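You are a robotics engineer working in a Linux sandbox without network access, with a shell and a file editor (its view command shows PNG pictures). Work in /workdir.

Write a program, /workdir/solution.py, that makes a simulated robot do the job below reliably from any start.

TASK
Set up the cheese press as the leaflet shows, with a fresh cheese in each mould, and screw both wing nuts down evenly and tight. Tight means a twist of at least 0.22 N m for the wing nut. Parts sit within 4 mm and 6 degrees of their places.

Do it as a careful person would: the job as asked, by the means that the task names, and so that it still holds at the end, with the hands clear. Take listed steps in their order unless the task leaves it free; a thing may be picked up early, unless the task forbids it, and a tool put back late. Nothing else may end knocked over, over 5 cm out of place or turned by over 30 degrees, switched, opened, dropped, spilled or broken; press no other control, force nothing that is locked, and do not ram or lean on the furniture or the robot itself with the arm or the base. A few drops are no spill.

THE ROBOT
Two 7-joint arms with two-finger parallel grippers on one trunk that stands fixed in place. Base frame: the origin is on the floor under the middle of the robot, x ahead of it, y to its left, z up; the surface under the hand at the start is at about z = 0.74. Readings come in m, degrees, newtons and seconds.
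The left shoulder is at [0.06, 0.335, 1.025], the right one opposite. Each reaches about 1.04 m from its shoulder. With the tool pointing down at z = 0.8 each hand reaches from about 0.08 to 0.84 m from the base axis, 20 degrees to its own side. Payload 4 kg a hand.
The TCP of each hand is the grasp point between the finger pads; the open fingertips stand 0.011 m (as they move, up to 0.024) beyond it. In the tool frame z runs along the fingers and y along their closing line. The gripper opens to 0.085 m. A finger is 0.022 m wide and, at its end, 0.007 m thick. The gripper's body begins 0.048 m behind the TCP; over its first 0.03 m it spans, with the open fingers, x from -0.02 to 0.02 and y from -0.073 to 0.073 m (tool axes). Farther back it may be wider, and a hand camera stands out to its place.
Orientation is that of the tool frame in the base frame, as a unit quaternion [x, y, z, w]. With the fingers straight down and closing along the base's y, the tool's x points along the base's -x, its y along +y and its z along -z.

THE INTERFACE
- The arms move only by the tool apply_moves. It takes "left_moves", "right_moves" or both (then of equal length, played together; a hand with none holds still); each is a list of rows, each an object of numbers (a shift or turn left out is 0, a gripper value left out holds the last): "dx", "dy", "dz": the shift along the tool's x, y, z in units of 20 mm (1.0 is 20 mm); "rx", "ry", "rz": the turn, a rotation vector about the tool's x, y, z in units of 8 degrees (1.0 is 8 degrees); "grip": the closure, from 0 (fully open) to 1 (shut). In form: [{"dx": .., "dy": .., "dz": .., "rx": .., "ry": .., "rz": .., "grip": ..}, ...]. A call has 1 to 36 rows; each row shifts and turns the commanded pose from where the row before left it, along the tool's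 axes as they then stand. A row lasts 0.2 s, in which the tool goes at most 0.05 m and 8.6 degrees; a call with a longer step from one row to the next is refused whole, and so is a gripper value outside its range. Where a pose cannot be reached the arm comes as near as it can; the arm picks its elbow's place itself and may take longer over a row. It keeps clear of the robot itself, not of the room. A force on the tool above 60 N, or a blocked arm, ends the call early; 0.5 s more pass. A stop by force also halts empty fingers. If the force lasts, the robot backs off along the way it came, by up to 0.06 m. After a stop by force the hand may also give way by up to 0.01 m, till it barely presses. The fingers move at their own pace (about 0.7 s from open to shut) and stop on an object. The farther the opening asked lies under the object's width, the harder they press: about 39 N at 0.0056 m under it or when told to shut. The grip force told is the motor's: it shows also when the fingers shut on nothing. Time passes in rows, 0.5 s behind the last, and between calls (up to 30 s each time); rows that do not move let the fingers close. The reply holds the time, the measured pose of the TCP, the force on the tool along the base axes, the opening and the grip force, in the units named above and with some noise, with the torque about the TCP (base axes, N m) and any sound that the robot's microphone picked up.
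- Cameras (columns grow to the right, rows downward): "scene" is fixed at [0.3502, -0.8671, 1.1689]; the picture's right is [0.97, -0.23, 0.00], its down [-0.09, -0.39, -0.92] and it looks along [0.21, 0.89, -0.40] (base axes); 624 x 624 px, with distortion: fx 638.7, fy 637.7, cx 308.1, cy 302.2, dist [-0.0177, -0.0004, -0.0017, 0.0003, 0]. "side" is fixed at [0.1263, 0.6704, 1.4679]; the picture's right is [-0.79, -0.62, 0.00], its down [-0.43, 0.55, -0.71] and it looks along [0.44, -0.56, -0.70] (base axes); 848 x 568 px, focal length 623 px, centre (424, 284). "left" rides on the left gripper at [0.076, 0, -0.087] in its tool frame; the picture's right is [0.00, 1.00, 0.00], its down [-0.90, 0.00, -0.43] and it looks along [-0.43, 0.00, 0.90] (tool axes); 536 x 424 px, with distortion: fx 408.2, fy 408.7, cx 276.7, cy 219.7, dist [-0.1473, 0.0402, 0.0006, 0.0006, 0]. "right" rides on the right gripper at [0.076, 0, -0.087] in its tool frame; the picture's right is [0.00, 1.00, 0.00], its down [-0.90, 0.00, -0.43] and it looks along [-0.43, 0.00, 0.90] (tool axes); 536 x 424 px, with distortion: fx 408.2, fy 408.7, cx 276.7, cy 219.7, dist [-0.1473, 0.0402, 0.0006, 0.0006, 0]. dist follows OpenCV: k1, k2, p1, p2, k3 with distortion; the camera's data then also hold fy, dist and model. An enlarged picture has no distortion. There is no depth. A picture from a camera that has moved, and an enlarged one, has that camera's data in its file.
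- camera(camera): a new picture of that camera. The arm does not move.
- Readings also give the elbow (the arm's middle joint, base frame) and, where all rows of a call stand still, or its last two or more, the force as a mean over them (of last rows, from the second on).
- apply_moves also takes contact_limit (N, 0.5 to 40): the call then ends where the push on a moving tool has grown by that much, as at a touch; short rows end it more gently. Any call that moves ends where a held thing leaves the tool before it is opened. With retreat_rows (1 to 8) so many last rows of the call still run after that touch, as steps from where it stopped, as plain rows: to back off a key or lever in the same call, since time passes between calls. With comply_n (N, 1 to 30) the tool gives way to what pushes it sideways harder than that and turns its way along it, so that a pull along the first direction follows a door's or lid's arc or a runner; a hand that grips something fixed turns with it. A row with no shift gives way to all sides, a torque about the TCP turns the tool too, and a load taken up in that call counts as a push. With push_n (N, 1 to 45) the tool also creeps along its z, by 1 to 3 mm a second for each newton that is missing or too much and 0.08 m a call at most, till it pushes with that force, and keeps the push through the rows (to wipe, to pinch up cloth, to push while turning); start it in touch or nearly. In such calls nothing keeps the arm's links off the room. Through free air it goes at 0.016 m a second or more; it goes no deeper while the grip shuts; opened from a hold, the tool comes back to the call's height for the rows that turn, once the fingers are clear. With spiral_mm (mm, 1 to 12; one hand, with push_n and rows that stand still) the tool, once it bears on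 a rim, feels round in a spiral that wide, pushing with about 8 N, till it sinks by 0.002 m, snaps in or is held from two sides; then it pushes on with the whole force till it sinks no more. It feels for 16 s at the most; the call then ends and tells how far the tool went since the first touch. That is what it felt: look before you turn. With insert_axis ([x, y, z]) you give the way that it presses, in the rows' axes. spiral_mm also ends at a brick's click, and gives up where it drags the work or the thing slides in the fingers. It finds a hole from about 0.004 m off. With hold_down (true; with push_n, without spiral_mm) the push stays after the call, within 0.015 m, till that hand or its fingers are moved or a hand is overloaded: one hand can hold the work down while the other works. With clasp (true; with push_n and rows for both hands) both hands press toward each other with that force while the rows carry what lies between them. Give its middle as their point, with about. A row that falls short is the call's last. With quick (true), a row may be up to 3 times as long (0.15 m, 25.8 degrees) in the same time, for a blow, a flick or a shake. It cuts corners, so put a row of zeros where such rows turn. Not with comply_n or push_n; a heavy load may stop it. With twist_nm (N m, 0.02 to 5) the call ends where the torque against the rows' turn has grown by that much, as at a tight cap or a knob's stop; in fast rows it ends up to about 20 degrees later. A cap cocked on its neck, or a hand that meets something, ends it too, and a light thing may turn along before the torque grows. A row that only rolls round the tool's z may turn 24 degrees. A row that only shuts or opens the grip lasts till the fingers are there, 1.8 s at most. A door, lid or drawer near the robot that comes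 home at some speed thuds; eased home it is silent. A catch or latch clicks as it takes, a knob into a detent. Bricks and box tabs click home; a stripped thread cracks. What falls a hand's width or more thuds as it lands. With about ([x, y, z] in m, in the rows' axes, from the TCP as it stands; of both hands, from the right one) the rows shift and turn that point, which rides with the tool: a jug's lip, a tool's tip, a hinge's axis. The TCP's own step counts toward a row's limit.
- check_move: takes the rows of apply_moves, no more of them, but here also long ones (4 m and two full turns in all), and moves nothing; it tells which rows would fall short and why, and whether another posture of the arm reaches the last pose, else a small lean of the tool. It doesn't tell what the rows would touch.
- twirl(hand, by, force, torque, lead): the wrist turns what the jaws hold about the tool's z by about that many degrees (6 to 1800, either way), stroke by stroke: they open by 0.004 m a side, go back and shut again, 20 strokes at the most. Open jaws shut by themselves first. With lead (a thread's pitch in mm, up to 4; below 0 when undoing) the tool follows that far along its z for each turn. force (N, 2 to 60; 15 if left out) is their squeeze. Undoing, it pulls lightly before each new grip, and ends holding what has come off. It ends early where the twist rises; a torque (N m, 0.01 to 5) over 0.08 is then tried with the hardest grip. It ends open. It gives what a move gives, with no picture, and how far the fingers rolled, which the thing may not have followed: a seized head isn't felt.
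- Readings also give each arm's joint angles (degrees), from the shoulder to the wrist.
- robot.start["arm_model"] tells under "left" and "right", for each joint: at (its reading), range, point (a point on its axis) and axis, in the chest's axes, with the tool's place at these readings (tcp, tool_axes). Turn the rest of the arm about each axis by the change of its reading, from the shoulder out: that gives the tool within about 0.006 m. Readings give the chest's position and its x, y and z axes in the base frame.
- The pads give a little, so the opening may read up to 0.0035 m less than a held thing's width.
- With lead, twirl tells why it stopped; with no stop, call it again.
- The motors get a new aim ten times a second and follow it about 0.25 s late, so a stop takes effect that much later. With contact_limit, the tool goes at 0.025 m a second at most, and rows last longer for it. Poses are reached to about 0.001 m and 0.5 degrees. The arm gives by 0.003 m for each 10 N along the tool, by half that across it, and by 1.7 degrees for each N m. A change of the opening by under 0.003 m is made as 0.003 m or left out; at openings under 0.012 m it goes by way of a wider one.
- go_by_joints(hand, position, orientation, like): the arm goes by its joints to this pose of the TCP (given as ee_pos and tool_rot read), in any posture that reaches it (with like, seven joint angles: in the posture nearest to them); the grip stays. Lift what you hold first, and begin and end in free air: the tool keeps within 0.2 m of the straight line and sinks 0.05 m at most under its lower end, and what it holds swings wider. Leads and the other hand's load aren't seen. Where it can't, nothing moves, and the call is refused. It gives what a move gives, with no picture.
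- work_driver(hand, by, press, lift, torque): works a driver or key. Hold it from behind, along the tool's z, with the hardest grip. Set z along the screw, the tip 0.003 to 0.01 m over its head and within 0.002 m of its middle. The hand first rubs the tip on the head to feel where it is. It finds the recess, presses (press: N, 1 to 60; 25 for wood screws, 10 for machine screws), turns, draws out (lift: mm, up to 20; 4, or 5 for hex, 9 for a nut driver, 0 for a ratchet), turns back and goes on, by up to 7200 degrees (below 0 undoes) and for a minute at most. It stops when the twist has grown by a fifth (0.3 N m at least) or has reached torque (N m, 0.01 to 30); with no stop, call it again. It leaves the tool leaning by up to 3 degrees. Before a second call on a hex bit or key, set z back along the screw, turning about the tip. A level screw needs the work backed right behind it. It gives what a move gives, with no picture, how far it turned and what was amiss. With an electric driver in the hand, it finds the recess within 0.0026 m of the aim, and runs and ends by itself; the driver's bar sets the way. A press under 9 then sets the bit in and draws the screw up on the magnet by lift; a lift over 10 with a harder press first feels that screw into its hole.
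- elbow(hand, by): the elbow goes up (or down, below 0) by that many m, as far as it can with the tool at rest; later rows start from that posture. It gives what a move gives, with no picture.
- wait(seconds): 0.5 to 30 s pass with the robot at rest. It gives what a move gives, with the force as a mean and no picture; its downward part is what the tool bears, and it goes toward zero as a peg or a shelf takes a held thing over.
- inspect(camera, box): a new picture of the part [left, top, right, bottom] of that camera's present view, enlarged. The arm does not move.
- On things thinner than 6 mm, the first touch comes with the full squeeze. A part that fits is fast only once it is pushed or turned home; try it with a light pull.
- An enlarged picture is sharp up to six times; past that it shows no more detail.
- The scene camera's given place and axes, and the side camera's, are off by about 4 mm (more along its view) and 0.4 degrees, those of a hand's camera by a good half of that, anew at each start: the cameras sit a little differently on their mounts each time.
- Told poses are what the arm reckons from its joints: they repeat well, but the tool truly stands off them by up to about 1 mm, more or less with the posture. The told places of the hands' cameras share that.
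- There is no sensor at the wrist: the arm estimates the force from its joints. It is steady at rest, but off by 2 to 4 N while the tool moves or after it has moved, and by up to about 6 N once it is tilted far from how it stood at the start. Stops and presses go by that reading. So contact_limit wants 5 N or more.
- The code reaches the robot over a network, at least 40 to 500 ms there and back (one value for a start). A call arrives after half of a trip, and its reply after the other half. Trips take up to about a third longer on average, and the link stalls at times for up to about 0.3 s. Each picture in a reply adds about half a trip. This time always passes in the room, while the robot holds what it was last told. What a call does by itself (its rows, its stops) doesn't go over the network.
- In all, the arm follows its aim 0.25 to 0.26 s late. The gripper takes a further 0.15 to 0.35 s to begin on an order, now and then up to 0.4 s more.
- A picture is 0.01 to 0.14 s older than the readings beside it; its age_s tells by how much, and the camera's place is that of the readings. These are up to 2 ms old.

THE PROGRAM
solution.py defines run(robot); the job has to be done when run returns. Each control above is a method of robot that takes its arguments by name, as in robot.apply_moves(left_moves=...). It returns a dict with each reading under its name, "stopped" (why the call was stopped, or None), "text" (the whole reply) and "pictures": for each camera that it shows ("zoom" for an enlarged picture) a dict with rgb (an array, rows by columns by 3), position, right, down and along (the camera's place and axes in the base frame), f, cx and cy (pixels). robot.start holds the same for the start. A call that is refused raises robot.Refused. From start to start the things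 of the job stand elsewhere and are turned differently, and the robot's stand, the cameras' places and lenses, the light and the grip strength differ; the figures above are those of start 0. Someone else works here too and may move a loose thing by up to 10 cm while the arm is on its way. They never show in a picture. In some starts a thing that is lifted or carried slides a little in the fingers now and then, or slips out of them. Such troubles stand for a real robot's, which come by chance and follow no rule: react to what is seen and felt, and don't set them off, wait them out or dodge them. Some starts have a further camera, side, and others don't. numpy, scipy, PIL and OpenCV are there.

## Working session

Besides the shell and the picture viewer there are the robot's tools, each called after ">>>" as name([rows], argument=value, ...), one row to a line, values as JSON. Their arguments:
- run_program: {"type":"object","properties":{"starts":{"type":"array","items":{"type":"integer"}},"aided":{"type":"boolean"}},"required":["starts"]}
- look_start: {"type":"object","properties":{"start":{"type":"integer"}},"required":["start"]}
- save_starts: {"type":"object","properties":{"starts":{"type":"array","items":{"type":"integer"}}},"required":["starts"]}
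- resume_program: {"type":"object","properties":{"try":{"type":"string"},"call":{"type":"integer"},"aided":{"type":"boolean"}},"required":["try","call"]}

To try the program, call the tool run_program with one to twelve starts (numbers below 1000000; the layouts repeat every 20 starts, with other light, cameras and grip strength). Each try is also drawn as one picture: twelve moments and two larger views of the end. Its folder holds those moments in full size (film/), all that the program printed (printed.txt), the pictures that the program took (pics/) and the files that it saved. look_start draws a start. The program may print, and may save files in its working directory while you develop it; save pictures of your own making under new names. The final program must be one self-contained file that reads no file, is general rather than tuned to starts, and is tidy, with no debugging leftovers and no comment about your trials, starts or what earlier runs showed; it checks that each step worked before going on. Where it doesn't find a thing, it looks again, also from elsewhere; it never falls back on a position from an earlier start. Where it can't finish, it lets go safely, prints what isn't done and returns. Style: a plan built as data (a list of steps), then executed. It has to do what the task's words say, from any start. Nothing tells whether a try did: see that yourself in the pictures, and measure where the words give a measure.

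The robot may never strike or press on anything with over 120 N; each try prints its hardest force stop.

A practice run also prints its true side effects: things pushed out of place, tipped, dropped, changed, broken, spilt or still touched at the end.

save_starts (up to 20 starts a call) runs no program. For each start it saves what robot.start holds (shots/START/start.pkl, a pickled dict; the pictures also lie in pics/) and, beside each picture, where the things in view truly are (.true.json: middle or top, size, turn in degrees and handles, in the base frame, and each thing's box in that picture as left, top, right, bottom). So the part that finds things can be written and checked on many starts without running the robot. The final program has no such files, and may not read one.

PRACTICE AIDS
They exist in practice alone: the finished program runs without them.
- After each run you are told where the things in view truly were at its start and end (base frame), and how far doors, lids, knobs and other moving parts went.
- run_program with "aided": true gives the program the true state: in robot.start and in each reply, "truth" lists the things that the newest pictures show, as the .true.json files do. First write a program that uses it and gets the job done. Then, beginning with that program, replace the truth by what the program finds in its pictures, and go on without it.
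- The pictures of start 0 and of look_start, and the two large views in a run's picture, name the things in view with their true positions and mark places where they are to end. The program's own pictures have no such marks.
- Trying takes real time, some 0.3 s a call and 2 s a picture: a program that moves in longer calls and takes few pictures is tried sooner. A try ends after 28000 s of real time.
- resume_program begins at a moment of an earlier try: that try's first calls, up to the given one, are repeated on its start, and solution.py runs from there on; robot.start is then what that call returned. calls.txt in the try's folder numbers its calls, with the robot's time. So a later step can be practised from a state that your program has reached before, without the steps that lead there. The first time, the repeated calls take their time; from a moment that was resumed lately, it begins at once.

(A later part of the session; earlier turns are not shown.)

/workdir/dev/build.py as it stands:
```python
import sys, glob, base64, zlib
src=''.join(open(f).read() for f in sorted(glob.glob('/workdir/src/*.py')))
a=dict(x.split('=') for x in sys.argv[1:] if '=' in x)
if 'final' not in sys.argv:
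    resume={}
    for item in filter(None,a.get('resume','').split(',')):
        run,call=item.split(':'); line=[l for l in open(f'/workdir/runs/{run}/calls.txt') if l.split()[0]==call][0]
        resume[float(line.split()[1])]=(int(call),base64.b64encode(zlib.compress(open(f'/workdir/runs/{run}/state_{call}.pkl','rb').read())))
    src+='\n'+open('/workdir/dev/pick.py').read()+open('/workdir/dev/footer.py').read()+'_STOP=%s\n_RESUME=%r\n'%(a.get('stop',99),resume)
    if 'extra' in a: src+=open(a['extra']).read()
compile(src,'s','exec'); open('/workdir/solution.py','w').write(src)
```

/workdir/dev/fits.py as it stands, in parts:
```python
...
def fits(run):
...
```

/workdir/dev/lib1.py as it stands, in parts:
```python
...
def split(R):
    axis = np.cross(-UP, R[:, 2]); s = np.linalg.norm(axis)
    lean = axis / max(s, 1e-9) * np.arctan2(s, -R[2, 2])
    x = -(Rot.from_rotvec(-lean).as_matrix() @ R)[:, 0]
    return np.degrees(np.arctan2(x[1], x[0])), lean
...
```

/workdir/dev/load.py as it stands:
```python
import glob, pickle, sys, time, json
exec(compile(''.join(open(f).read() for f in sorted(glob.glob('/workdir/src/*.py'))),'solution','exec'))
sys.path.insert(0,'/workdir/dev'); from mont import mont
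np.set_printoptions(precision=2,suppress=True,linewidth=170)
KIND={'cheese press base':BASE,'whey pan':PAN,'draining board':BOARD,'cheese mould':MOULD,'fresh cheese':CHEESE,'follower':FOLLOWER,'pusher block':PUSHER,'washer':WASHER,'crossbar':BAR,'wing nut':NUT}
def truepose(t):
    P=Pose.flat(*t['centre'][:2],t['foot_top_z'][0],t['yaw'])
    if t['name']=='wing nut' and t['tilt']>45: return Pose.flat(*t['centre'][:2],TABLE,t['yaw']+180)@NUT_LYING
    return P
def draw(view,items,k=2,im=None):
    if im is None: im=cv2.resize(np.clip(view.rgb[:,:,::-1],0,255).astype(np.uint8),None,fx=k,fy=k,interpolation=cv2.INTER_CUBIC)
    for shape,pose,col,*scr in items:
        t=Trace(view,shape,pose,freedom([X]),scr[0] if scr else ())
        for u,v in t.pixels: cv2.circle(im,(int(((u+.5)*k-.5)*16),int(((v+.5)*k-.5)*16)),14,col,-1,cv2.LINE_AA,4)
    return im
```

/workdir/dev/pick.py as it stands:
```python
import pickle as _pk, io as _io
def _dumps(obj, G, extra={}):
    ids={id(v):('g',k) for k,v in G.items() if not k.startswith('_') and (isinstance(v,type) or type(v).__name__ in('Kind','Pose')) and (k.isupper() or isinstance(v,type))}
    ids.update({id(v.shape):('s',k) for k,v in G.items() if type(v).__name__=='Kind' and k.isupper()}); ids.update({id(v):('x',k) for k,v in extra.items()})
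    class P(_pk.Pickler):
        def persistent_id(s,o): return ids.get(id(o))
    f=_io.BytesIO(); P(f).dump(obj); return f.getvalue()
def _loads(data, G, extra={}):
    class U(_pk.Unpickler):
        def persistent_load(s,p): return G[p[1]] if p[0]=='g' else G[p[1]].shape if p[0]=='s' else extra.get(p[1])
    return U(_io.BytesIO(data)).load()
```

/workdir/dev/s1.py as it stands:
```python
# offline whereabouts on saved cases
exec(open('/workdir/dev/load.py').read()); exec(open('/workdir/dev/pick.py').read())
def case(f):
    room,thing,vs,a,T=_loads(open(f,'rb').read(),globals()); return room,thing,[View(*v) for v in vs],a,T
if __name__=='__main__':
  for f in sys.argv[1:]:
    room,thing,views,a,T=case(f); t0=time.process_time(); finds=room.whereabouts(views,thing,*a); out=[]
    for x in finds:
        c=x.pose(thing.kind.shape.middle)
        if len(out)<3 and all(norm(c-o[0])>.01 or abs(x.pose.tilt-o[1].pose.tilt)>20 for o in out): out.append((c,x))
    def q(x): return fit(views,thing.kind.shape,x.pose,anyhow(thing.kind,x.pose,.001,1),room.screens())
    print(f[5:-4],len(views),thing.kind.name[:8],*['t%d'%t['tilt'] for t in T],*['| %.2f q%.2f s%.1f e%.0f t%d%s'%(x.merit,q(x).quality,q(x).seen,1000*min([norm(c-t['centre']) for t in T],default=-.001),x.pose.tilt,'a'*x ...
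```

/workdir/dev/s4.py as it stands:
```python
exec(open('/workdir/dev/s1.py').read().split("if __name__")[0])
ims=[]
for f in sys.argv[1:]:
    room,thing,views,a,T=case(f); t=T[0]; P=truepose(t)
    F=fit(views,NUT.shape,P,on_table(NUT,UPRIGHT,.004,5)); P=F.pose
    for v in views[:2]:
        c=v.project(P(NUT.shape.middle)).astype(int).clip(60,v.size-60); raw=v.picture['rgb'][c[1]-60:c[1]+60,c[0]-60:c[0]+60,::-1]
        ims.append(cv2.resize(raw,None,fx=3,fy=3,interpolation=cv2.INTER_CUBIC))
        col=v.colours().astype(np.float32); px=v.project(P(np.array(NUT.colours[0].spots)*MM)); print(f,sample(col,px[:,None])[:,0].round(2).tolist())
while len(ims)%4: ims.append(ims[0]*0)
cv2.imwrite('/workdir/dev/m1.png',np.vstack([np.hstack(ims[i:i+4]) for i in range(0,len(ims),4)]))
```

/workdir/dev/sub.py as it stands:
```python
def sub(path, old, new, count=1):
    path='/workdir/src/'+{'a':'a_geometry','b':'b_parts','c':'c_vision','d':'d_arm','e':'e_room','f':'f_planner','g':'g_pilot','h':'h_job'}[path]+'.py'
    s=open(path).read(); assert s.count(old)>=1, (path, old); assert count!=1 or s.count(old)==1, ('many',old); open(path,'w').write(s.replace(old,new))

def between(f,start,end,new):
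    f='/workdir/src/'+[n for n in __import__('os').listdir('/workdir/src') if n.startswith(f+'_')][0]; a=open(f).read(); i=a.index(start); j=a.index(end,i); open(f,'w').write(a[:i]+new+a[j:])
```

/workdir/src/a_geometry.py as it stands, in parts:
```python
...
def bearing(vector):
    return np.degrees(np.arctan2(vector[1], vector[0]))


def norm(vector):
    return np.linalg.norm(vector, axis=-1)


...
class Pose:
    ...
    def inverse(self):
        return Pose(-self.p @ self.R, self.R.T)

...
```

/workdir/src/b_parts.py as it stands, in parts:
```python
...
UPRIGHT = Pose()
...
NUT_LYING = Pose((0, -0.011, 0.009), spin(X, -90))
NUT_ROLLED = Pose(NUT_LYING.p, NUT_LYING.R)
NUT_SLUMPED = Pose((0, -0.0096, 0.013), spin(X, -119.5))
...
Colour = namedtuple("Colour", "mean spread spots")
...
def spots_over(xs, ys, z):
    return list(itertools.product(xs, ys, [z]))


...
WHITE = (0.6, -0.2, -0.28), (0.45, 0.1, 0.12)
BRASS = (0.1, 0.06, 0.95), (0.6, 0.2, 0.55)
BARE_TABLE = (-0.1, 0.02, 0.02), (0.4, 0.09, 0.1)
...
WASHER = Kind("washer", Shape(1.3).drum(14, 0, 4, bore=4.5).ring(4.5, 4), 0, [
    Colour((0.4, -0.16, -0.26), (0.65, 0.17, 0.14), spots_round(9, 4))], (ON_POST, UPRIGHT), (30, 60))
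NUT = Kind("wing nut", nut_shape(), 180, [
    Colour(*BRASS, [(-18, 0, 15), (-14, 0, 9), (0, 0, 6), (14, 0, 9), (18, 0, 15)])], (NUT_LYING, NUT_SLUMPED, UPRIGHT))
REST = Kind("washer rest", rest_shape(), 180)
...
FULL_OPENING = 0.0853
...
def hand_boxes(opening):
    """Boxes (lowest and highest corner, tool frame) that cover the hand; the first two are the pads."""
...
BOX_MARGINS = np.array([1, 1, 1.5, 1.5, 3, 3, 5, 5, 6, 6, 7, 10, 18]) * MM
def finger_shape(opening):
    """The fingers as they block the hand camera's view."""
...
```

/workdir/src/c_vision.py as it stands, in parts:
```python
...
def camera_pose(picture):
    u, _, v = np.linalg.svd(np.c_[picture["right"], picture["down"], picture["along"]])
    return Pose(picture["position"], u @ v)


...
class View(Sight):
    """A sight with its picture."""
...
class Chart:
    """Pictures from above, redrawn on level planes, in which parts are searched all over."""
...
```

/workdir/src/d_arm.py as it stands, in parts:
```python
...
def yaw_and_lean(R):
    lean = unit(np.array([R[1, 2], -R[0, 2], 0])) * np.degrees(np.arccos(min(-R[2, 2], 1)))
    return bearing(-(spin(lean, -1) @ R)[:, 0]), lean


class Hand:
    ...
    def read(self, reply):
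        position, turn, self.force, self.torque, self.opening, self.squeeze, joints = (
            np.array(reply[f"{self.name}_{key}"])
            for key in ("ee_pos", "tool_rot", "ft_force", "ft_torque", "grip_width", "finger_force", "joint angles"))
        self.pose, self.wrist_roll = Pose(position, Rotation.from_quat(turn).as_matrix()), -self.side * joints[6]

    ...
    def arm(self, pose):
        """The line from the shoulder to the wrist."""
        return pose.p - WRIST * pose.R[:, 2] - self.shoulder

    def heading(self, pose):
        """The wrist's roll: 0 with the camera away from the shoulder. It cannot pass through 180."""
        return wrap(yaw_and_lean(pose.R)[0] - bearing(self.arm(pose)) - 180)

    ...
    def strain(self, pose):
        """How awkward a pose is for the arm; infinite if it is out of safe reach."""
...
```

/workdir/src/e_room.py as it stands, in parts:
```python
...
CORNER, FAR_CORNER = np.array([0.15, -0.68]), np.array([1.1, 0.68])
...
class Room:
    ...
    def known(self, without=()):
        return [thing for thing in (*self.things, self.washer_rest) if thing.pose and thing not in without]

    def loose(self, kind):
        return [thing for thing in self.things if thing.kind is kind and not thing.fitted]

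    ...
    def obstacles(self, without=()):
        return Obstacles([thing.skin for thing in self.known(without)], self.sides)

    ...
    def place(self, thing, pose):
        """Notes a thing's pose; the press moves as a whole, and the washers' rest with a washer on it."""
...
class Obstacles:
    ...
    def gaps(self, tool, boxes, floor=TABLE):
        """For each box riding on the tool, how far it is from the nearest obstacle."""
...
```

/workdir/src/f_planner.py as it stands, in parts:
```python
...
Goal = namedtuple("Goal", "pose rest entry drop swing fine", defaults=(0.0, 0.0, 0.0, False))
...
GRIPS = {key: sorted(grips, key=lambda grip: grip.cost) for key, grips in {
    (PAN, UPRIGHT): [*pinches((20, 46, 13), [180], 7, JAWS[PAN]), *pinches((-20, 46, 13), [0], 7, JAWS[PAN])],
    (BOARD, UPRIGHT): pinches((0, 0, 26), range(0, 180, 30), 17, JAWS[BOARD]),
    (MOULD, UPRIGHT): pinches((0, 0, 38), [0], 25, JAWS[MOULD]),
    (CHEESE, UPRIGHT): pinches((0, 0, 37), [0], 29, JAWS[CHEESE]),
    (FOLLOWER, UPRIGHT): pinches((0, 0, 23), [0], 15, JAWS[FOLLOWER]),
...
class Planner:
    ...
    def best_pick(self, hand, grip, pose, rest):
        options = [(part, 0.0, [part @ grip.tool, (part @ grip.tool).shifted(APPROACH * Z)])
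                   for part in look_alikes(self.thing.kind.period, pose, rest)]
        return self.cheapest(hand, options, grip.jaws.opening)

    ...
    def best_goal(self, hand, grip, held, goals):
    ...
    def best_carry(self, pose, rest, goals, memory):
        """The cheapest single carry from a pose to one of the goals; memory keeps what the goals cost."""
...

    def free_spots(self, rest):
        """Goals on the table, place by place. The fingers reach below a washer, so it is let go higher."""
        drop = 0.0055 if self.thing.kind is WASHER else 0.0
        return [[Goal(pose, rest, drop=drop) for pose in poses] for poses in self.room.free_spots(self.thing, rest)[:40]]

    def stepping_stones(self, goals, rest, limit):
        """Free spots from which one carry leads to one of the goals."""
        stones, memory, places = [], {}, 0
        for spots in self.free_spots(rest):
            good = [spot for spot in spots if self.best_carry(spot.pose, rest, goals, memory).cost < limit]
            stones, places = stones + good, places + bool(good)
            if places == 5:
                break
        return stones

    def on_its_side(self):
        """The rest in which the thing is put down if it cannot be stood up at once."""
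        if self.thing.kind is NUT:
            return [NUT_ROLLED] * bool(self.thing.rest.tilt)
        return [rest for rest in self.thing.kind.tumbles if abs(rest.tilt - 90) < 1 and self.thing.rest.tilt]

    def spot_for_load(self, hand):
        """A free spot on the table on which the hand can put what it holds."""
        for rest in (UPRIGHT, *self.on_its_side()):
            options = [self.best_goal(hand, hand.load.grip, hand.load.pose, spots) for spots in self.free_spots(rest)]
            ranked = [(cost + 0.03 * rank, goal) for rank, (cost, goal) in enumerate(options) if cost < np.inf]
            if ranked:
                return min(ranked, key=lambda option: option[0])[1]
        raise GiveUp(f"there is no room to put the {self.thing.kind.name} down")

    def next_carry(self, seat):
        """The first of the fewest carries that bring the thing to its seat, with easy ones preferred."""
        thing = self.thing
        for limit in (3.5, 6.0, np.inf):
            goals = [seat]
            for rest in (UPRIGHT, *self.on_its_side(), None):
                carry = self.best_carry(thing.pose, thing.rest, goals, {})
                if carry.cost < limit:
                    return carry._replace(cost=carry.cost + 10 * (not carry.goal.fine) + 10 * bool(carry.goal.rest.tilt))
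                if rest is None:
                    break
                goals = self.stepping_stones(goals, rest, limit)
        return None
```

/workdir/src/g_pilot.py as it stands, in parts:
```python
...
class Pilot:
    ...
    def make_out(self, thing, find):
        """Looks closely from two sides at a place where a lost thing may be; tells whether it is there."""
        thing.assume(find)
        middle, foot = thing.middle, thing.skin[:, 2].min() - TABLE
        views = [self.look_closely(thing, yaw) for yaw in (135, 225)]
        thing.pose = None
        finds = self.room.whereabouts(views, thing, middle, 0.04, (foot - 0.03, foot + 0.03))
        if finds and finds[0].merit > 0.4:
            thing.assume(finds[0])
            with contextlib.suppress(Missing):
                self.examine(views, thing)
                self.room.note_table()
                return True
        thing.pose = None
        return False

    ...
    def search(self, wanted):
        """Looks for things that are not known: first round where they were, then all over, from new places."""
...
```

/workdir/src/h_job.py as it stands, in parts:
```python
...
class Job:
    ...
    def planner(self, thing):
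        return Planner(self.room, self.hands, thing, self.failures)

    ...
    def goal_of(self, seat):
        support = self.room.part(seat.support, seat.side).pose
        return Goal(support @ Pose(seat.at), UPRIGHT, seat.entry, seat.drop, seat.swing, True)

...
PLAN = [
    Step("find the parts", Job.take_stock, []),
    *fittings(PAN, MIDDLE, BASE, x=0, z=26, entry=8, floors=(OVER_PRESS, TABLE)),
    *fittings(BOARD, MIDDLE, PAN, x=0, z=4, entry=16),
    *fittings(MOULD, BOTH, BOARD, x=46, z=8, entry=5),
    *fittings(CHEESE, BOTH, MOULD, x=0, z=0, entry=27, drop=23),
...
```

View /workdir/dev/m1.png

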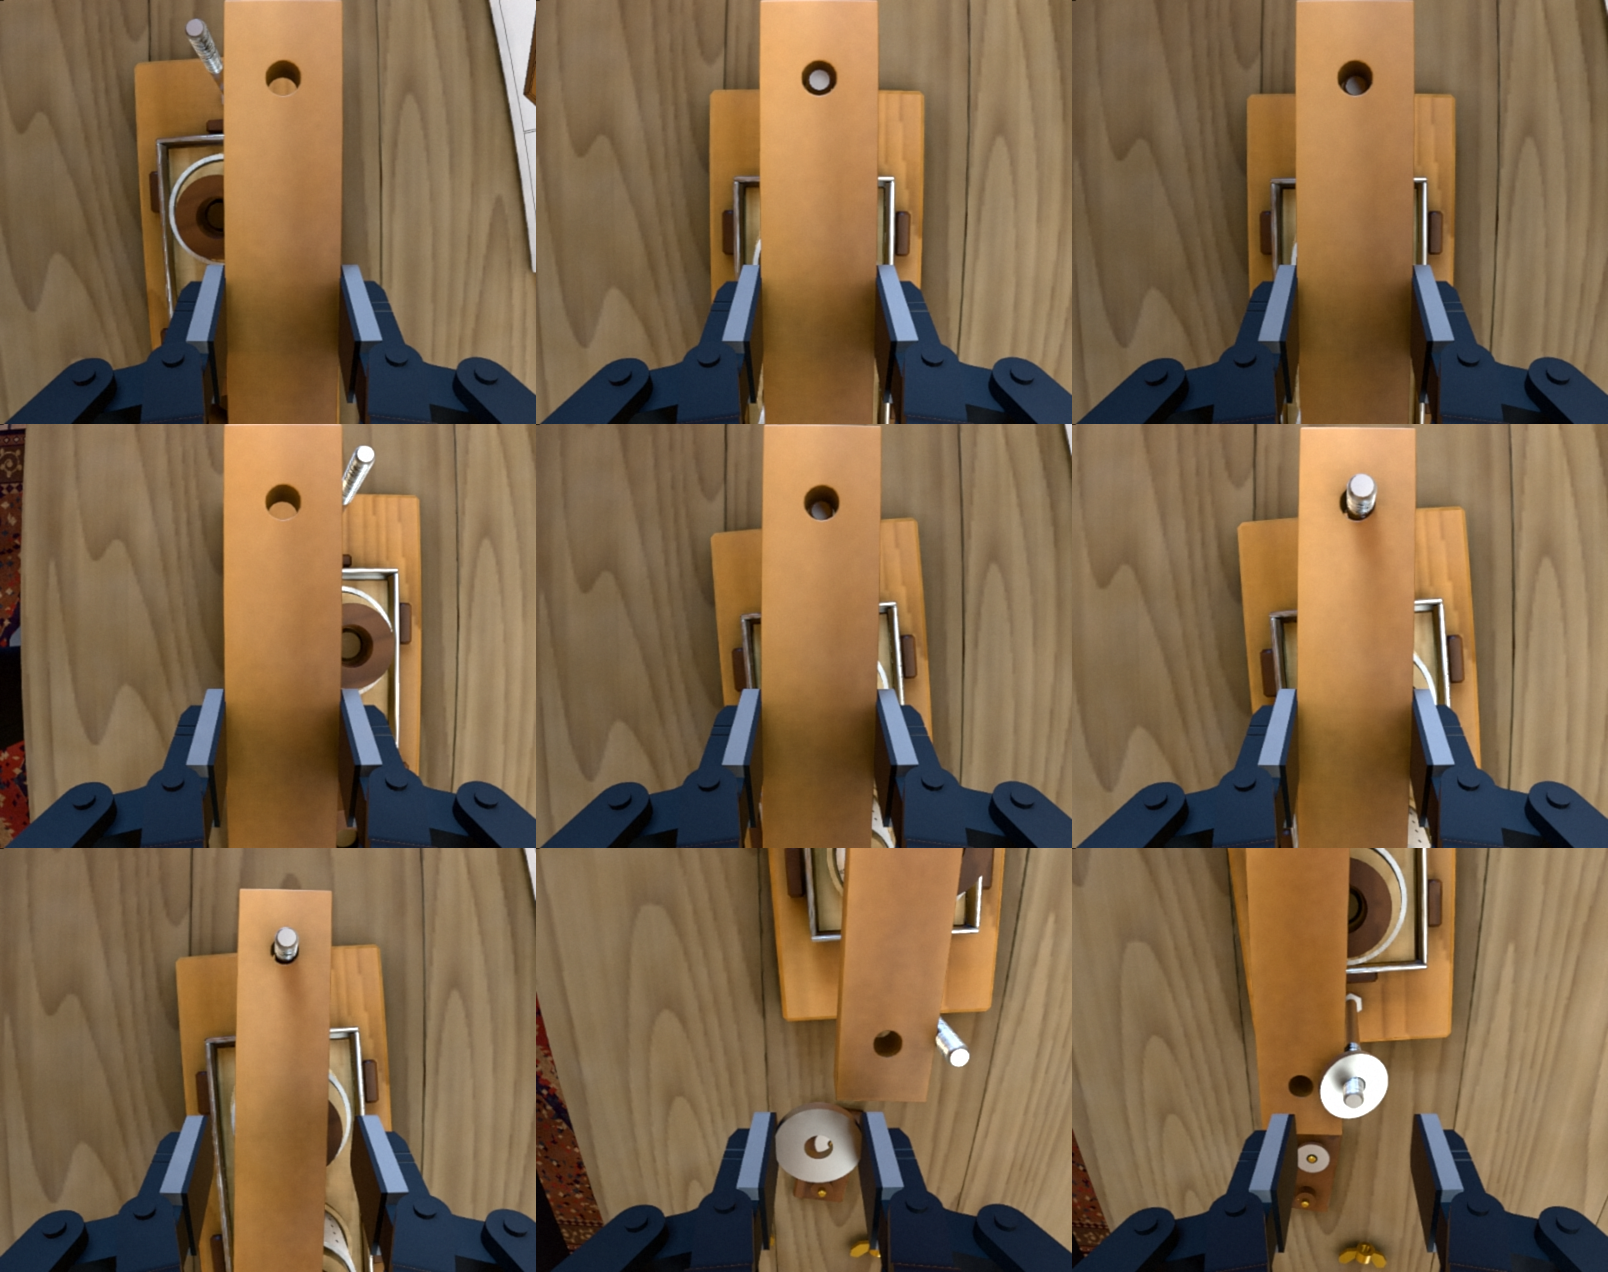

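```bash
cd /workdir; sed -i "s/v.picture\['rgb'\]/v.rgb.clip(0,255).astype(np.uint8)/" dev/s4.py; python dev/s4.py runs/033_start4/stray_{93,97}.pkl runs/033_start14/stray_{76,80}.pkl 2>&1 | sed 's/000000[0-9]*//g; s/99999[0-9]*//g' | cut -c1-260
```

```text
runs/033_start4/stray_93.pkl [[-0.52, 0.2, 1.2], [-0.75, 0.2, 1.3600000143051147], [-2.01, 0.37, 0.34], [-0.9100000262260437, 0.25, 1.25], [-0.28, 0.10, 0.68]]
runs/033_start4/stray_93.pkl [[-0.34, 0.2, 1.1], [-0.47, 0.20, 1.15], [-2.06, 0.550000011920929, 0.18], [-0.68, 0.23, 1.090000033378601], [0.09, 0.09, 0.51]]
runs/033_start4/stray_97.pkl [[-0.83, 0.21, 1.6100000143051147], [-1.02, 0.27000001072883606, 1.6], [-2.109999895095825, 0.23, 0.07], [-1.12, 0.33000001311302185, 1.3], [-1.02, 0.28, 1.51]]
runs/033_start4/stray_97.pkl [[-0.8600000143051147, 0.23, 1.65], [-1.00, 0.20, 1.6100000143051147], [-2.03, 0.25, 0.18], [-0.9100000262260437, 0.20, 1.4500000476837158], [-0.93, 0.20, 1.67]]
runs/033_start14/stray_76.pkl [[0.33000001311302185, 0.05, 0.43], [-0.50, 0.2, 1.02], [-2.05, 0.550000011920929, 0.14], [-0.52, 0.23, 1.03], [-0.34, 0.18, 0.88]]
runs/033_start14/stray_76.pkl [[-0.1, 0.11, 0.70], [-0.93, 0.25, 1.28], [-1.590000033378601, 0.34, 0.8500000238418579], [-0.9700000286102295, 0.25, 1.4600000381469727], [-0.75, 0.23, 1.3300000429153442]]
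runs/033_start14/stray_80.pkl [[-0.37, 0.11, 1.2], [-0.6, 0.17, 1.37], [-2.05, 0.20, 0.25], [-0.87, 0.21, 1.65], [-0.20, 0.11, 1.24]]
runs/033_start14/stray_80.pkl [[-0.9200000166893005, 0.21, 1.62], [-0.95, 0.23, 1.6], [-2.08, 0.20, 0.15], [-0.93, 0.21, 1.49], [-1.0, 0.23, 1.690000057220459]]
```

View /workdir/dev/m1.png

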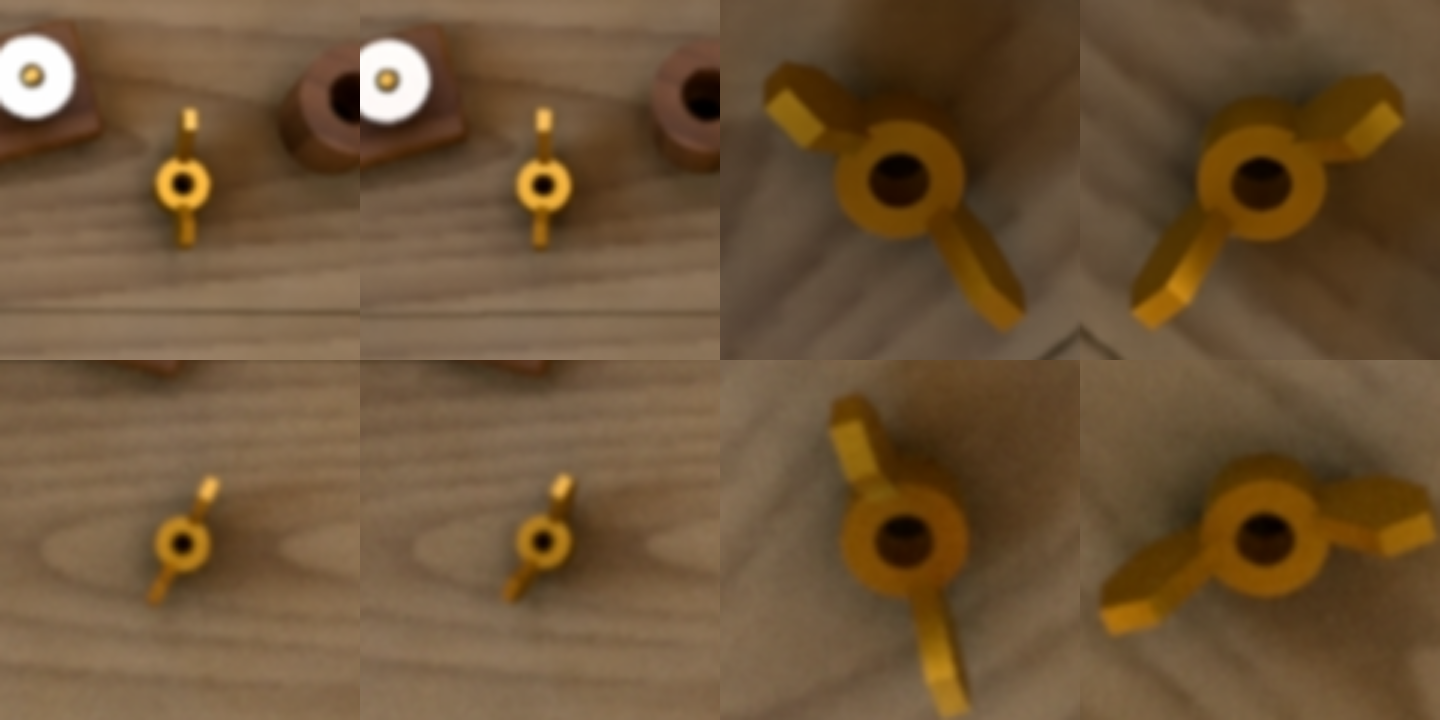

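```bash
cd /workdir; cat > dev/survey.py <<'E'
exec(open('/workdir/dev/fits.py').read())
def survey(run):
    st=sorted(glob.glob(f'/workdir/runs/{run}/state_*.pkl'),key=lambda f:int(f.split('_')[-1][:-4]))[0]; n=int(st.split('_')[-1][:-4])
    _,job=_loads(open(st,'rb').read(),globals())
    files=[x for x in sorted(glob.glob(f'/workdir/runs/{run}/pics/*.png'),key=lambda x:int(x.split('/')[-1].split('_')[0])) if '/000_' not in x and ('left' in x or 'right' in x)]
    views=[]
    for x in files:
        j=json.load(open(x[:-4]+'.json'))
        if abs(j['position'][2]-1.19)<.03 and j['along'][2]<-.97 and len(views)<8:
            h=job.hands['right' in x.split('/')[-1]]; p=dict(j,rgb=np.array(Image.open(x).convert('RGB'))); tool=camera_pose(p)@h.told_mount.inverse()
            views.append(View(p,tool@h.mount,[(finger_shape(FULL_OPENING),tool)]))
    return job,views
if __name__=='__main__':
  for run in sys.argv[1:]:
    job,views=survey(run); chart=Chart(views,CORNER,FAR_CORNER); T=[t.pose.p for t in job.room.loose(NUT)]; out=[]
    for colour in (Colour((0.1, 0.06, 0.95), (0.6, 0.2, 0.55),[(-18, 0, 15), (-14, 0, 9), (0, 0, 6), (14, 0, 9), (18, 0, 15)]),
                   Colour((-0.2, 0.12, 1.12), (0.75, 0.2, 0.55),[(-18, 0, 15), (-14, 0, 9), (-7, 0, 8), (7,0,8), (14, 0, 9), (18, 0, 15)])):
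        NUT.colours=[colour]; out.append(' '.join('%.2f%s'%(s,'*' if min(norm(p.p-t) for t in T)<.01 else '') for s,p in chart.search(NUT,NUT_LYING,4)))
    print(run,len(views),*out,sep=' | ',flush=True)
E
python dev/survey.py $(ls runs | grep '^03[23]')
```

```text
032_start20 | 8 | 0.44* 0.36* 0.23 0.17 | 0.48* 0.47* 0.23 0.16
032_start21 | 8 | 0.50* 0.47* 0.17 0.16 | 0.55* 0.48* 0.19 0.18
032_start24 | 8 | 0.46* 0.20* 0.18 0.17 | 0.53* 0.27* 0.17 0.17
032_start25 | 8 | 0.21 0.18* 0.17 0.17 | 0.28* 0.23* 0.17 0.16
032_start28 | 8 | 0.27* 0.27* 0.19 0.18 | 0.37* 0.35* 0.17 0.16
032_start31 | 8 | 0.53* 0.40* 0.17 0.17 | 0.53* 0.45* 0.20 0.18
032_start34 | 8 | 0.41* 0.32* 0.16 0.15 | 0.46* 0.27* 0.16 0.15
032_start36 | 8 | 0.51* 0.28* 0.20 0.17 | 0.50* 0.35* 0.19 0.17
033_start11 | 8 | 0.49* 0.38* 0.17 0.17 | 0.50* 0.43* 0.18 0.18
033_start14 | 8 | 0.46* 0.42* 0.16 0.16 | 0.48* 0.35* 0.17 0.16
033_start16 | 8 | 0.54* 0.33* 0.19 0.17 | 0.51* 0.41* 0.18 0.17
033_start4 | 8 | 0.45* 0.23 0.20 0.19* | 0.56* 0.28* 0.21 0.20
033_start5 | 8 | 0.23* 0.20 0.17 0.15 | 0.36* 0.28* 0.16 0.15
033_start8 | 8 | 0.26* 0.25* 0.18 0.18 | 0.36* 0.34* 0.17 0.17
```

```bash
cd /workdir; cat > dev/sn.py <<'E'
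exec(open('/workdir/dev/survey.py').read().split("if __name__")[0])
S=[(-18, 0, 15), (-14, 0, 9), (-7, 0, 8), (7,0,8), (14, 0, 9), (18, 0, 15)]
C=[((-0.2, 0.12, 1.12), (0.75, 0.2, 0.55)),((-0.3, 0.14, 1.2), (0.9, 0.2, 0.55)),((-0.3, 0.14, 1.15), (0.9, 0.15, 0.45)),((-0.2, 0.12, 1.05), (1.0, 0.15, 0.45)),((-0.2, 0.12, 1.25), (1.0, 0.15, 0.55))]
for run in sys.argv[1:]:
    job,views=survey(run); chart=Chart(views,CORNER,FAR_CORNER); T=[t.pose.p for t in job.room.loose(NUT)]; out=[]
    for c in C:
        NUT.colours=[Colour(*c,S)]; r=chart.search(NUT,NUT_LYING,5); ok=[min(norm(p.p-t) for t in T)<.01 for s,p in r]
        out.append('%.2f/%.2f'%(min([s for (s,p),o in zip(r,ok) if o]) if sum(ok)>1 else 0,max([s for (s,p),o in zip(r,ok) if not o])))
    print(run,*out,flush=True)
E
(python dev/sn.py $(ls runs | grep '^032') > /tmp/o1 & python dev/sn.py $(ls runs | grep '^033') > /tmp/o2; wait); cat /tmp/o1 /tmp/o2
```

```text
032_start20 0.47/0.23 0.48/0.21 0.48/0.19 0.45/0.21 0.47/0.20
032_start21 0.48/0.19 0.47/0.20 0.47/0.19 0.47/0.21 0.47/0.18
032_start24 0.27/0.17 0.30/0.16 0.26/0.15 0.22/0.16 0.28/0.15
032_start25 0.23/0.17 0.26/0.18 0.23/0.16 0.00/0.21 0.25/0.15
032_start28 0.35/0.17 0.39/0.16 0.34/0.14 0.30/0.16 0.38/0.14
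032_start31 0.45/0.20 0.46/0.19 0.45/0.17 0.43/0.19 0.46/0.16
032_start34 0.27/0.16 0.23/0.16 0.21/0.14 0.26/0.16 0.23/0.15
032_start36 0.35/0.19 0.40/0.19 0.34/0.18 0.30/0.20 0.41/0.17
033_start11 0.43/0.18 0.44/0.19 0.43/0.15 0.41/0.17 0.44/0.16
033_start14 0.35/0.17 0.32/0.17 0.29/0.15 0.36/0.17 0.31/0.15
033_start16 0.41/0.18 0.46/0.18 0.41/0.16 0.34/0.18 0.45/0.16
033_start4 0.28/0.21 0.32/0.20 0.28/0.17 0.24/0.20 0.31/0.18
033_start5 0.28/0.16 0.31/0.15 0.28/0.12 0.24/0.14 0.30/0.13
033_start8 0.34/0.17 0.40/0.16 0.32/0.15 0.27/0.17 0.39/0.15
```

```bash
cd /workdir; python - <<'E'
exec(open('dev/sub.py').read())
sub('b','BRASS = (0.1, 0.06, 0.95), (0.6, 0.2, 0.55)','BRASS = (-0.25, 0.13, 1.2), (0.95, 0.17, 0.58)')
sub('b','Colour(*BRASS, [(-18, 0, 15), (-14, 0, 9), (0, 0, 6), (14, 0, 9), (18, 0, 15)])], (NUT_LYING, NUT_SLUMPED, UPRIGHT))',
 'Colour(*BRASS, spots_over((-18, 18), (0,), 15) + spots_over((-14, -7, 7, 14), (0,), 8.5))],\n    (NUT_LYING, NUT_SLUMPED, UPRIGHT))')
E
python dev/s1.py runs/033_start4/stray_{97,101,123}.pkl runs/033_start14/stray_{80,44}.pkl
cat > dev/p2.py <<'E'
exec(open('/workdir/dev/fits.py').read())
_,job=_loads(open('/workdir/runs/033_start16/state_56.pkl','rb').read(),globals())
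room=job.room; nut=room.loose(NUT)[0]; print(nut.pose.p,bearing(nut.pose.R[:,2]),room.sides)
for t in room.known(): 
    if norm(t.pose.p-nut.pose.p)<.2: print(t.kind.name,t.pose.p,t.pose.yaw)
pl=job.planner(nut)
for g in GRIPS[NUT,nut.rest]:
    for h in job.hands[1:]:
        T=nut.pose@g.tool; y,l=yaw_and_lean(T.R); gaps=pl.obstacles.gaps(T,hand_boxes(g.jaws.opening))-BOX_MARGINS
        print('%.0f lean %.0f'%(y,norm(l)),g.jaws.width,'strain %.1f'%h.strain(T),'head %.0f'%h.heading(T),'reach %.3f'%norm(h.arm(T)),h.arm(T),'gap %.1f box %d'%(gaps.min()*1000,gaps.argmin()),pl.best_pick(h,g,nut.pose,nut.rest)[0])
E
python dev/p2.py
```

```text
033_start4/stray_97 2 wing nut t0 | 0.48 q0.77 s1.4 e1 t0 | 0.22 q0.32 s1.0 e56 t90 | 0.22 q0.31 s1.0 e52 t119 9s
033_start4/stray_101 2 wing nut t0 | 0.18 q0.25 s1.2 e191 t90 | 0.18 q0.23 s1.1 e192 t119 | 0.17 q0.27 s0.9 e131 t119 8s
033_start4/stray_123 2 wing nut t0 | 0.44 q0.71 s1.4 e1 t0 | 0.22 q0.31 s1.0 e52 t119 | 0.21 q0.31 s1.0 e54 t90 8s
033_start14/stray_80 2 wing nut t0 | 0.46 q0.67 s1.4 e2 t0 | 0.23 q0.27 s1.1 e4 t119 | 0.22 q0.23 s1.1 e5 t90 7s
033_start14/stray_44 2 wing nut t90 | 0.49 q0.63 s1.2 e2 t92a | 0.39 q0.35 s1.1 e3 t119 | 0.21 q0.25 s1.4 e19 t0 6s
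[ 0.39 -0.46  0.75] 145.18712759829828 (np.float64(-0.5620687605750674), np.float64(0.4590764409781383))
pusher block [ 0.46 -0.38  0.74] 0.0
wing nut [ 0.39 -0.46  0.75] 55.187127598298275
145 lean 50 0.048 strain inf head -47 reach 0.132 [ 0.11  0.02 -0.06] gap 1.5 box 0 inf
145 lean 40 0.048 strain inf head -35 reach 0.150 [ 0.15 -0.   -0.02] gap 1.9 box 0 inf
145 lean 30 0.048 strain inf head -26 reach 0.190 [ 0.19 -0.03  0.01] gap 2.3 box 0 inf
145 lean 20 0.048 strain inf head -21 reach 0.238 [ 0.23 -0.06  0.03] gap 2.5 box 0 inf
-35 lean 50 0.048 strain inf head 133 reach 0.132 [ 0.11  0.02 -0.06] gap -7.7 box 10 inf
145 lean 10 0.048 strain inf head -17 reach 0.290 [ 0.27 -0.09  0.04] gap 2.7 box 0 inf
-35 lean 40 0.048 strain inf head 145 reach 0.150 [ 0.15 -0.   -0.02] gap 1.9 box 0 inf
145 lean 0 0.048 strain 0.2 head -15 reach 0.338 [ 0.31 -0.12  0.05] gap 2.7 box 0 0.5517854444884477
-35 lean 30 0.048 strain inf head 154 reach 0.190 [ 0.19 -0.03  0.01] gap 2.3 box 0 inf
145 lean 10 0.048 strain 0.0 head -13 reach 0.391 [ 0.36 -0.15  0.04] gap -8.5 box 12 inf
-35 lean 20 0.048 strain inf head 159 reach 0.238 [ 0.23 -0.06  0.03] gap 2.5 box 0 inf
-35 lean 10 0.048 strain inf head 163 reach 0.290 [ 0.27 -0.09  0.04] gap 2.7 box 0 inf
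145 lean 20 0.048 strain 0.0 head -11 reach 0.442 [ 0.4  -0.18  0.03] gap -42.1 box 12 inf
145 lean 30 0.048 strain 0.0 head -10 reach 0.492 [ 0.45 -0.21  0.01] gap -72.9 box 12 inf
-35 lean 0 0.048 strain inf head 165 reach 0.338 [ 0.31 -0.12  0.05] gap 2.7 box 0 inf
-35 lean 10 0.048 strain inf head 167 reach 0.391 [ 0.36 -0.15  0.04] gap -8.5 box 12 inf
55 lean 0 0.016 strain 0.4 head -104 reach 0.347 [ 0.32 -0.12  0.05] gap 1.7 box 0 0.8300268505706968
-125 lean 0 0.016 strain 0.2 head 76 reach 0.347 [ 0.32 -0.12  0.05] gap 1.7 box 0 0.6175831156481245
-35 lean 20 0.048 strain inf head 169 reach 0.442 [ 0.4  -0.18  0.03] gap -42.1 box 12 inf
-35 lean 30 0.048 strain inf head 170 reach 0.492 [ 0.45 -0.21  0.01] gap -72.9 box 12 inf
55 lean 10 0.016 strain 0.3 head -113 reach 0.364 [ 0.35 -0.07  0.05] gap 1.7 box 0 0.7330763670625554
-125 lean 10 0.016 strain 0.3 head 85 reach 0.337 [ 0.29 -0.17  0.05] gap -30.2 box 12 inf
55 lean 10 0.016 strain 0.4 head -95 reach 0.337 [ 0.29 -0.17  0.05] gap -30.2 box 12 inf
-125 lean 10 0.016 strain 0.0 head 67 reach 0.364 [ 0.35 -0.07  0.05] gap 1.7 box 0 0.4507930025712016
55 lean 20 0.016 strain 0.4 head -121 reach 0.388 [ 0.39 -0.03  0.03] gap 1.6 box 0 0.8299873100689348
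-125 lean 20 0.016 strain 0.4 head 95 reach 0.335 [ 0.26 -0.21  0.03] gap -79.8 box 12 inf
55 lean 20 0.016 strain 0.3 head -85 reach 0.335 [ 0.26 -0.21  0.03] gap -79.8 box 12 inf
55 lean 30 0.016 strain 0.5 head -127 reach 0.416 [0.42 0.02 0.01] gap 1.5 box 0 0.9334599741799343
-125 lean 20 0.016 strain 0.0 head 59 reach 0.388 [ 0.39 -0.03  0.03] gap 1.6 box 0 0.43623190842826404
-125 lean 30 0.016 strain 0.4 head 104 reach 0.343 [ 0.23 -0.26  0.01] gap -107.0 box 12 inf
55 lean 30 0.016 strain 0.2 head -76 reach 0.343 [ 0.23 -0.26  0.01] gap -107.0 box 12 inf
-125 lean 30 0.016 strain 0.0 head 53 reach 0.416 [0.42 0.02 0.01] gap 1.5 box 0 0.4367254628158704
```

```bash
cd /workdir; cat > dev/p2.py <<'E'
exec(open('/workdir/dev/fits.py').read())
_,job=_loads(open('/workdir/runs/033_start16/state_56.pkl','rb').read(),globals())
room=job.room; nut=room.loose(NUT)[0]
pl=job.planner(nut); seat=job.goal_of(PLAN[-6].details[0]); print(PLAN[-6].words,seat.pose.p)
st=pl.stepping_stones([seat],UPRIGHT,np.inf); print(len(st),{tuple(s.pose.p.round(3)) for s in st})
for g in GRIPS[NUT,NUT_ROLLED][:3]:
  for h in job.hands: print(h.name,g.jaws.width,pl.best_goal(h,g,g.tool.inverse(),st)[0])
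allst=[s for spots in pl.free_spots(UPRIGHT) for s in spots]; print(len(pl.free_spots(UPRIGHT)))
for spots in pl.free_spots(UPRIGHT):
    g=GRIPS[NUT,NUT_ROLLED][0]; print(spots[0].pose.p,[round(pl.best_goal(h,g,g.tool.inverse(),spots)[0],1) for h in job.hands],round(min(pl.best_carry(s.pose,UPRIGHT,[seat],{}).cost for s in spots),1))
E
python dev/p2.py
```

```text
fit the left wing nut [0.53 0.12 0.89]
22 {(np.float64(0.38), np.float64(-0.3), np.float64(0.74)), (np.float64(0.355), np.float64(-0.3), np.float64(0.74)), (np.float64(0.505), np.float64(0.25), np.float64(0.74)), (np.float64(0.355), np.float64(-0.35), np.float64(0.74)), (np.float64(0.655), np.float64(-0.05), np.float64(0.74))}
left 0.048 inf
right 0.048 inf
left 0.048 inf
right 0.048 inf
left 0.0165 inf
right 0.0165 inf
40
[ 0.36 -0.3   0.74] [inf, inf] 0.9
[ 0.38 -0.3   0.74] [inf, inf] 0.7
[ 0.36 -0.35  0.74] [inf, inf] 0.9
[0.51 0.25 0.74] [inf, inf] 0.1
[ 0.66 -0.05  0.74] [inf, inf] 0.3
[0.51 0.3  0.74] [inf, inf] 0.1
[ 0.66 -0.    0.74] [inf, inf] 0.1
[ 0.41 -0.3   0.74] [inf, inf] 0.4
[ 0.66 -0.1   0.74] [inf, inf] 0.3
[0.66 0.05 0.74] [inf, inf] 0.2
[ 0.38 -0.35  0.74] [inf, inf] 0.7
[ 0.36 -0.25  0.74] [inf, inf] 0.8
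[0.53 0.25 0.74] [inf, inf] 0.1
[ 0.68 -0.1   0.74] [inf, inf] 0.3
[ 0.43 -0.3   0.74] [inf, inf] 0.3
[ 0.46 -0.3   0.74] [inf, inf] 0.3
[0.48 0.2  0.74] [inf, inf] 0.2
[ 0.48 -0.3   0.74] [inf, inf] 0.3
[0.51 0.2  0.74] [inf, inf] 0.2
[ 0.38 -0.25  0.74] [inf, inf] 0.6
[0.53 0.2  0.74] [inf, inf] 0.2
[ 0.63 -0.1   0.74] [inf, inf] 0.3
[ 0.53 -0.35  0.74] [inf, inf] 0.3
[0.48 0.3  0.74] [inf, inf] 0.1
[0.46 0.2  0.74] [inf, inf] 0.2
[ 0.63 -0.05  0.74] [inf, inf] 0.3
[0.53 0.3  0.74] [inf, inf] 0.1
[ 0.56 -0.35  0.74] [inf, inf] 0.3
[0.48 0.25 0.74] [inf, inf] 0.1
[ 0.63 -0.    0.74] [inf, inf] 0.1
[0.56 0.2  0.74] [inf, inf] 0.1
[ 0.51 -0.3   0.74] [inf, inf] 0.3
[ 0.58 -0.35  0.74] [inf, inf] 0.3
[0.63 0.05 0.74] [inf, inf] 0.1
[ 0.41 -0.35  0.74] [inf, inf] 0.5
[0.51 0.35 0.74] [inf, inf] 0.1
[0.63 0.1  0.74] [inf, inf] 0.1
[0.63 0.15 0.74] [inf, inf] 0.1
[ 0.61 -0.15  0.74] [inf, inf] 0.3
[0.43 0.15 0.74] [inf, inf] 0.3
```

```bash
cd /workdir; python - <<'E'
exec(open('dev/sub.py').read())
between('f','    def free_spots(self, rest):','    def on_its_side','''    def free_spots(self, rest):
        """Goals on the table, place by place. The fingers reach below a washer, so it is let go higher."""
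        drop = 0.0055 if self.thing.kind is WASHER else 0.0
        return [[Goal(pose, rest, drop=drop) for pose in poses] for poses in self.room.free_spots(self.thing, rest)]

    def stepping_stones(self, goals, rest, limit, places):
        """Free spots, at so many places at most, from which one carry leads to one of the goals."""
        stones, memory = [], {}
        for spots in self.free_spots(rest)[:8 * places] if goals else []:
            good = [spot for spot in spots if self.best_carry(spot.pose, rest, goals, memory).cost < limit]
            stones, places = stones + good, places - bool(good)
            if not places:
                break
        return stones

''')
sub('f','''        for limit in (3.5, 6.0, np.inf):''','''        for limit, places in (3.5, 5), (6.0, 5), (np.inf, 5), (np.inf, 150):''')
sub('f','self.stepping_stones(goals, rest, limit)','self.stepping_stones(goals, rest, limit, places)')
sub('f','''            options = [self.best_goal(hand, hand.load.grip, hand.load.pose, spots) for spots in self.free_spots(rest)]
''','''            options = [self.best_goal(hand, hand.load.grip, hand.load.pose, spots) for spots in self.free_spots(rest)]
''')
sub('g','finds[0].merit > 0.4:','finds[0].merit > 0.37:')
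E
cat > dev/p2.py <<'E'
exec(open('/workdir/dev/fits.py').read())
_,job=_loads(open('/workdir/runs/033_start16/state_56.pkl','rb').read(),globals())
room=job.room; nut=room.loose(NUT)[0]
pl=job.planner(nut); seat=job.goal_of(PLAN[-6].details[0]); t=time.time(); c=pl.next_carry(seat); print(c and (c.cost,c.goal.pose.p,c.goal.pose.tilt),time.time()-t)
E
python dev/p2.py; cat dev/p1.py
```

```text
(np.float64(21.466102421251044), array([0.64, 0.01, 0.75]), np.float64(90.0)) 7.937592267990112
exec(open('/workdir/dev/load.py').read())
class R: pass
PATHS=[]
for s in map(int,sys.argv[1:]):
    robot=R(); robot.start=pickle.load(open(f'/workdir/shots/{s}/start.pkl','rb'))
    T={}
    for f in glob.glob(f'/workdir/shots/{s}/pics/*.true.json'):
        for t in json.load(open(f))['things']: T[t['name'],tuple(t['centre'])]=t
    job=Job(robot); room=job.room
    for t in T.values():
        if t['name'] not in KIND: continue
        th=[x for x in room.things if x.kind is KIND[t['name']] and not x.pose][0]; th.pose=truepose(t); th.rest=th.kind.rests[0]
    miss=[t.kind.name for t in room.things if not t.pose and t.kind is not LEAFLET]
    if miss: print(s,'missing',miss); continue
    posts=[t.pose.p for t in room.loose(WASHER)]; room.washer_rest.pose=Pose.flat(*np.mean(posts,0)[:2],TABLE,bearing(posts[0]-posts[1]))
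    room.note_table(); room.add_rods(); out=[]; t0=time.time()
    try:
      for step in PLAN:
        if step.action is not Job.fit_part: continue
        seat=step.details[0]
        for n in range(6):
            t1=time.time(); c=job.choose(seat); dt=time.time()-t1; tool=c.pick@c.grip.tool
            lean=np.degrees(np.arccos(-tool.R[2,2]))
            out.append('%s%s%s:%.1f%s%s'%(c.thing.kind.name[:3] if c.thing.kind not in(PAN,NUT,BOARD) else {PAN:'pan',NUT:'nut',BOARD:'boa'}[c.thing.kind],c.hand.name[0].upper(),'' if c.goal.fine else '~',c.cost%10,'/%d'%round(lean) if lean>1 else '','[%.0fs]'%dt if dt>3 else ''))
            h=c.hand; h.aim=tool.shifted(APPROACH*Z); h.wrist_roll=h.heading(h.aim); h.opening=c.grip.jaws.width; h.load=Load(c.thing,c.grip,c.grip.tool.inverse()); c.thing.pose=None
            g=resting_pose(c.goal,h.load.pose).shifted(((c.goal.entry+HOVER) if c.goal.fine else .058)*Z); t2=time.time(); P=[h.aim]+sum(job.pilot.legs(h,g),[])
            assert max(norm(b.p-a.p) for a,b in zip(P,P[1:]))<.0495 and max(norm(turn_of(a.R.T@b.R)) for a,b in zip(P,P[1:]))<8.5
            out[-1]+='^%d(%d)'%(1000*(max(p.p[2] for p in P)-g.p[2]),len(P))+('[%.0fs]'%(time.time()-t2) if time.time()-t2>1.5 else ''); h.load=None; PATHS.append((s,np.array([p.p for p in P])))
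            c.thing.pose,c.thing.rest=levelled(c.goal.pose,c.goal.rest),c.goal.rest
            if c.goal.fine: c.thing.pose=likest(c.thing.kind,c.thing.pose,room.base.pose); room.add_to_press(c.thing); break
        else: out.append('LOOP')
    except GiveUp as e: out.append('GIVEUP '+str(e))
    print(s,'%.0fs'%(time.time()-t0),*out,flush=True)
```

```bash
cd /workdir; ls runs | grep ^030 | tr '\n' ' '; df -h /workdir | tail -1; du -sh runs; python dev/build.py; python dev/p1.py 2 6 2>&1 | cut -c1-600
```

```text
030_start0 030_start1 030_start10 030_start11 030_start14 030_start16 030_start2 030_start3 030_start4 030_start5 030_start7 030_start8 /dev/vda        252G  2.8G   79G   4% /
1.3G	runs
2 6s panL:0.3^137(22) boaL:0.4^17(13) mouL:1.1/10^51(20) mouL~:2.2/30^4(11) mouL:0.1^39(13) cheL:0.4^9(16) cheL:1.1/10^13(17) folL:0.2^14(16) folL:0.0^13(17) pusR:0.0^6(17) pusR:0.6^2(16) croR:0.7^13(14) wasR:0.5^11(14) wasR:0.7^10(18) nutR~:1.5/40^39(23) nutR:0.1^5(12) nutR~:2.4^98(25) nutL:0.1^5(22)
6 5s panL:0.3^140(23) boaL:0.0^17(12) mouL:0.1^30(19) mouL:0.7/10^62(21) cheL:0.3^10(17) cheL:1.2/10^22(22) folL:0.0^12(19) folL:0.0^13(17) pusL:0.3^5(15) pusR:1.5/10^4(19) croR:1.2^21(32) wasR:0.5^9(13) wasL:0.8^7(17) nutR~:1.7/30^9(14) nutR:0.1^6(13) nutR~:1.7/30^14(26) nutL:0.1^0(22)
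```

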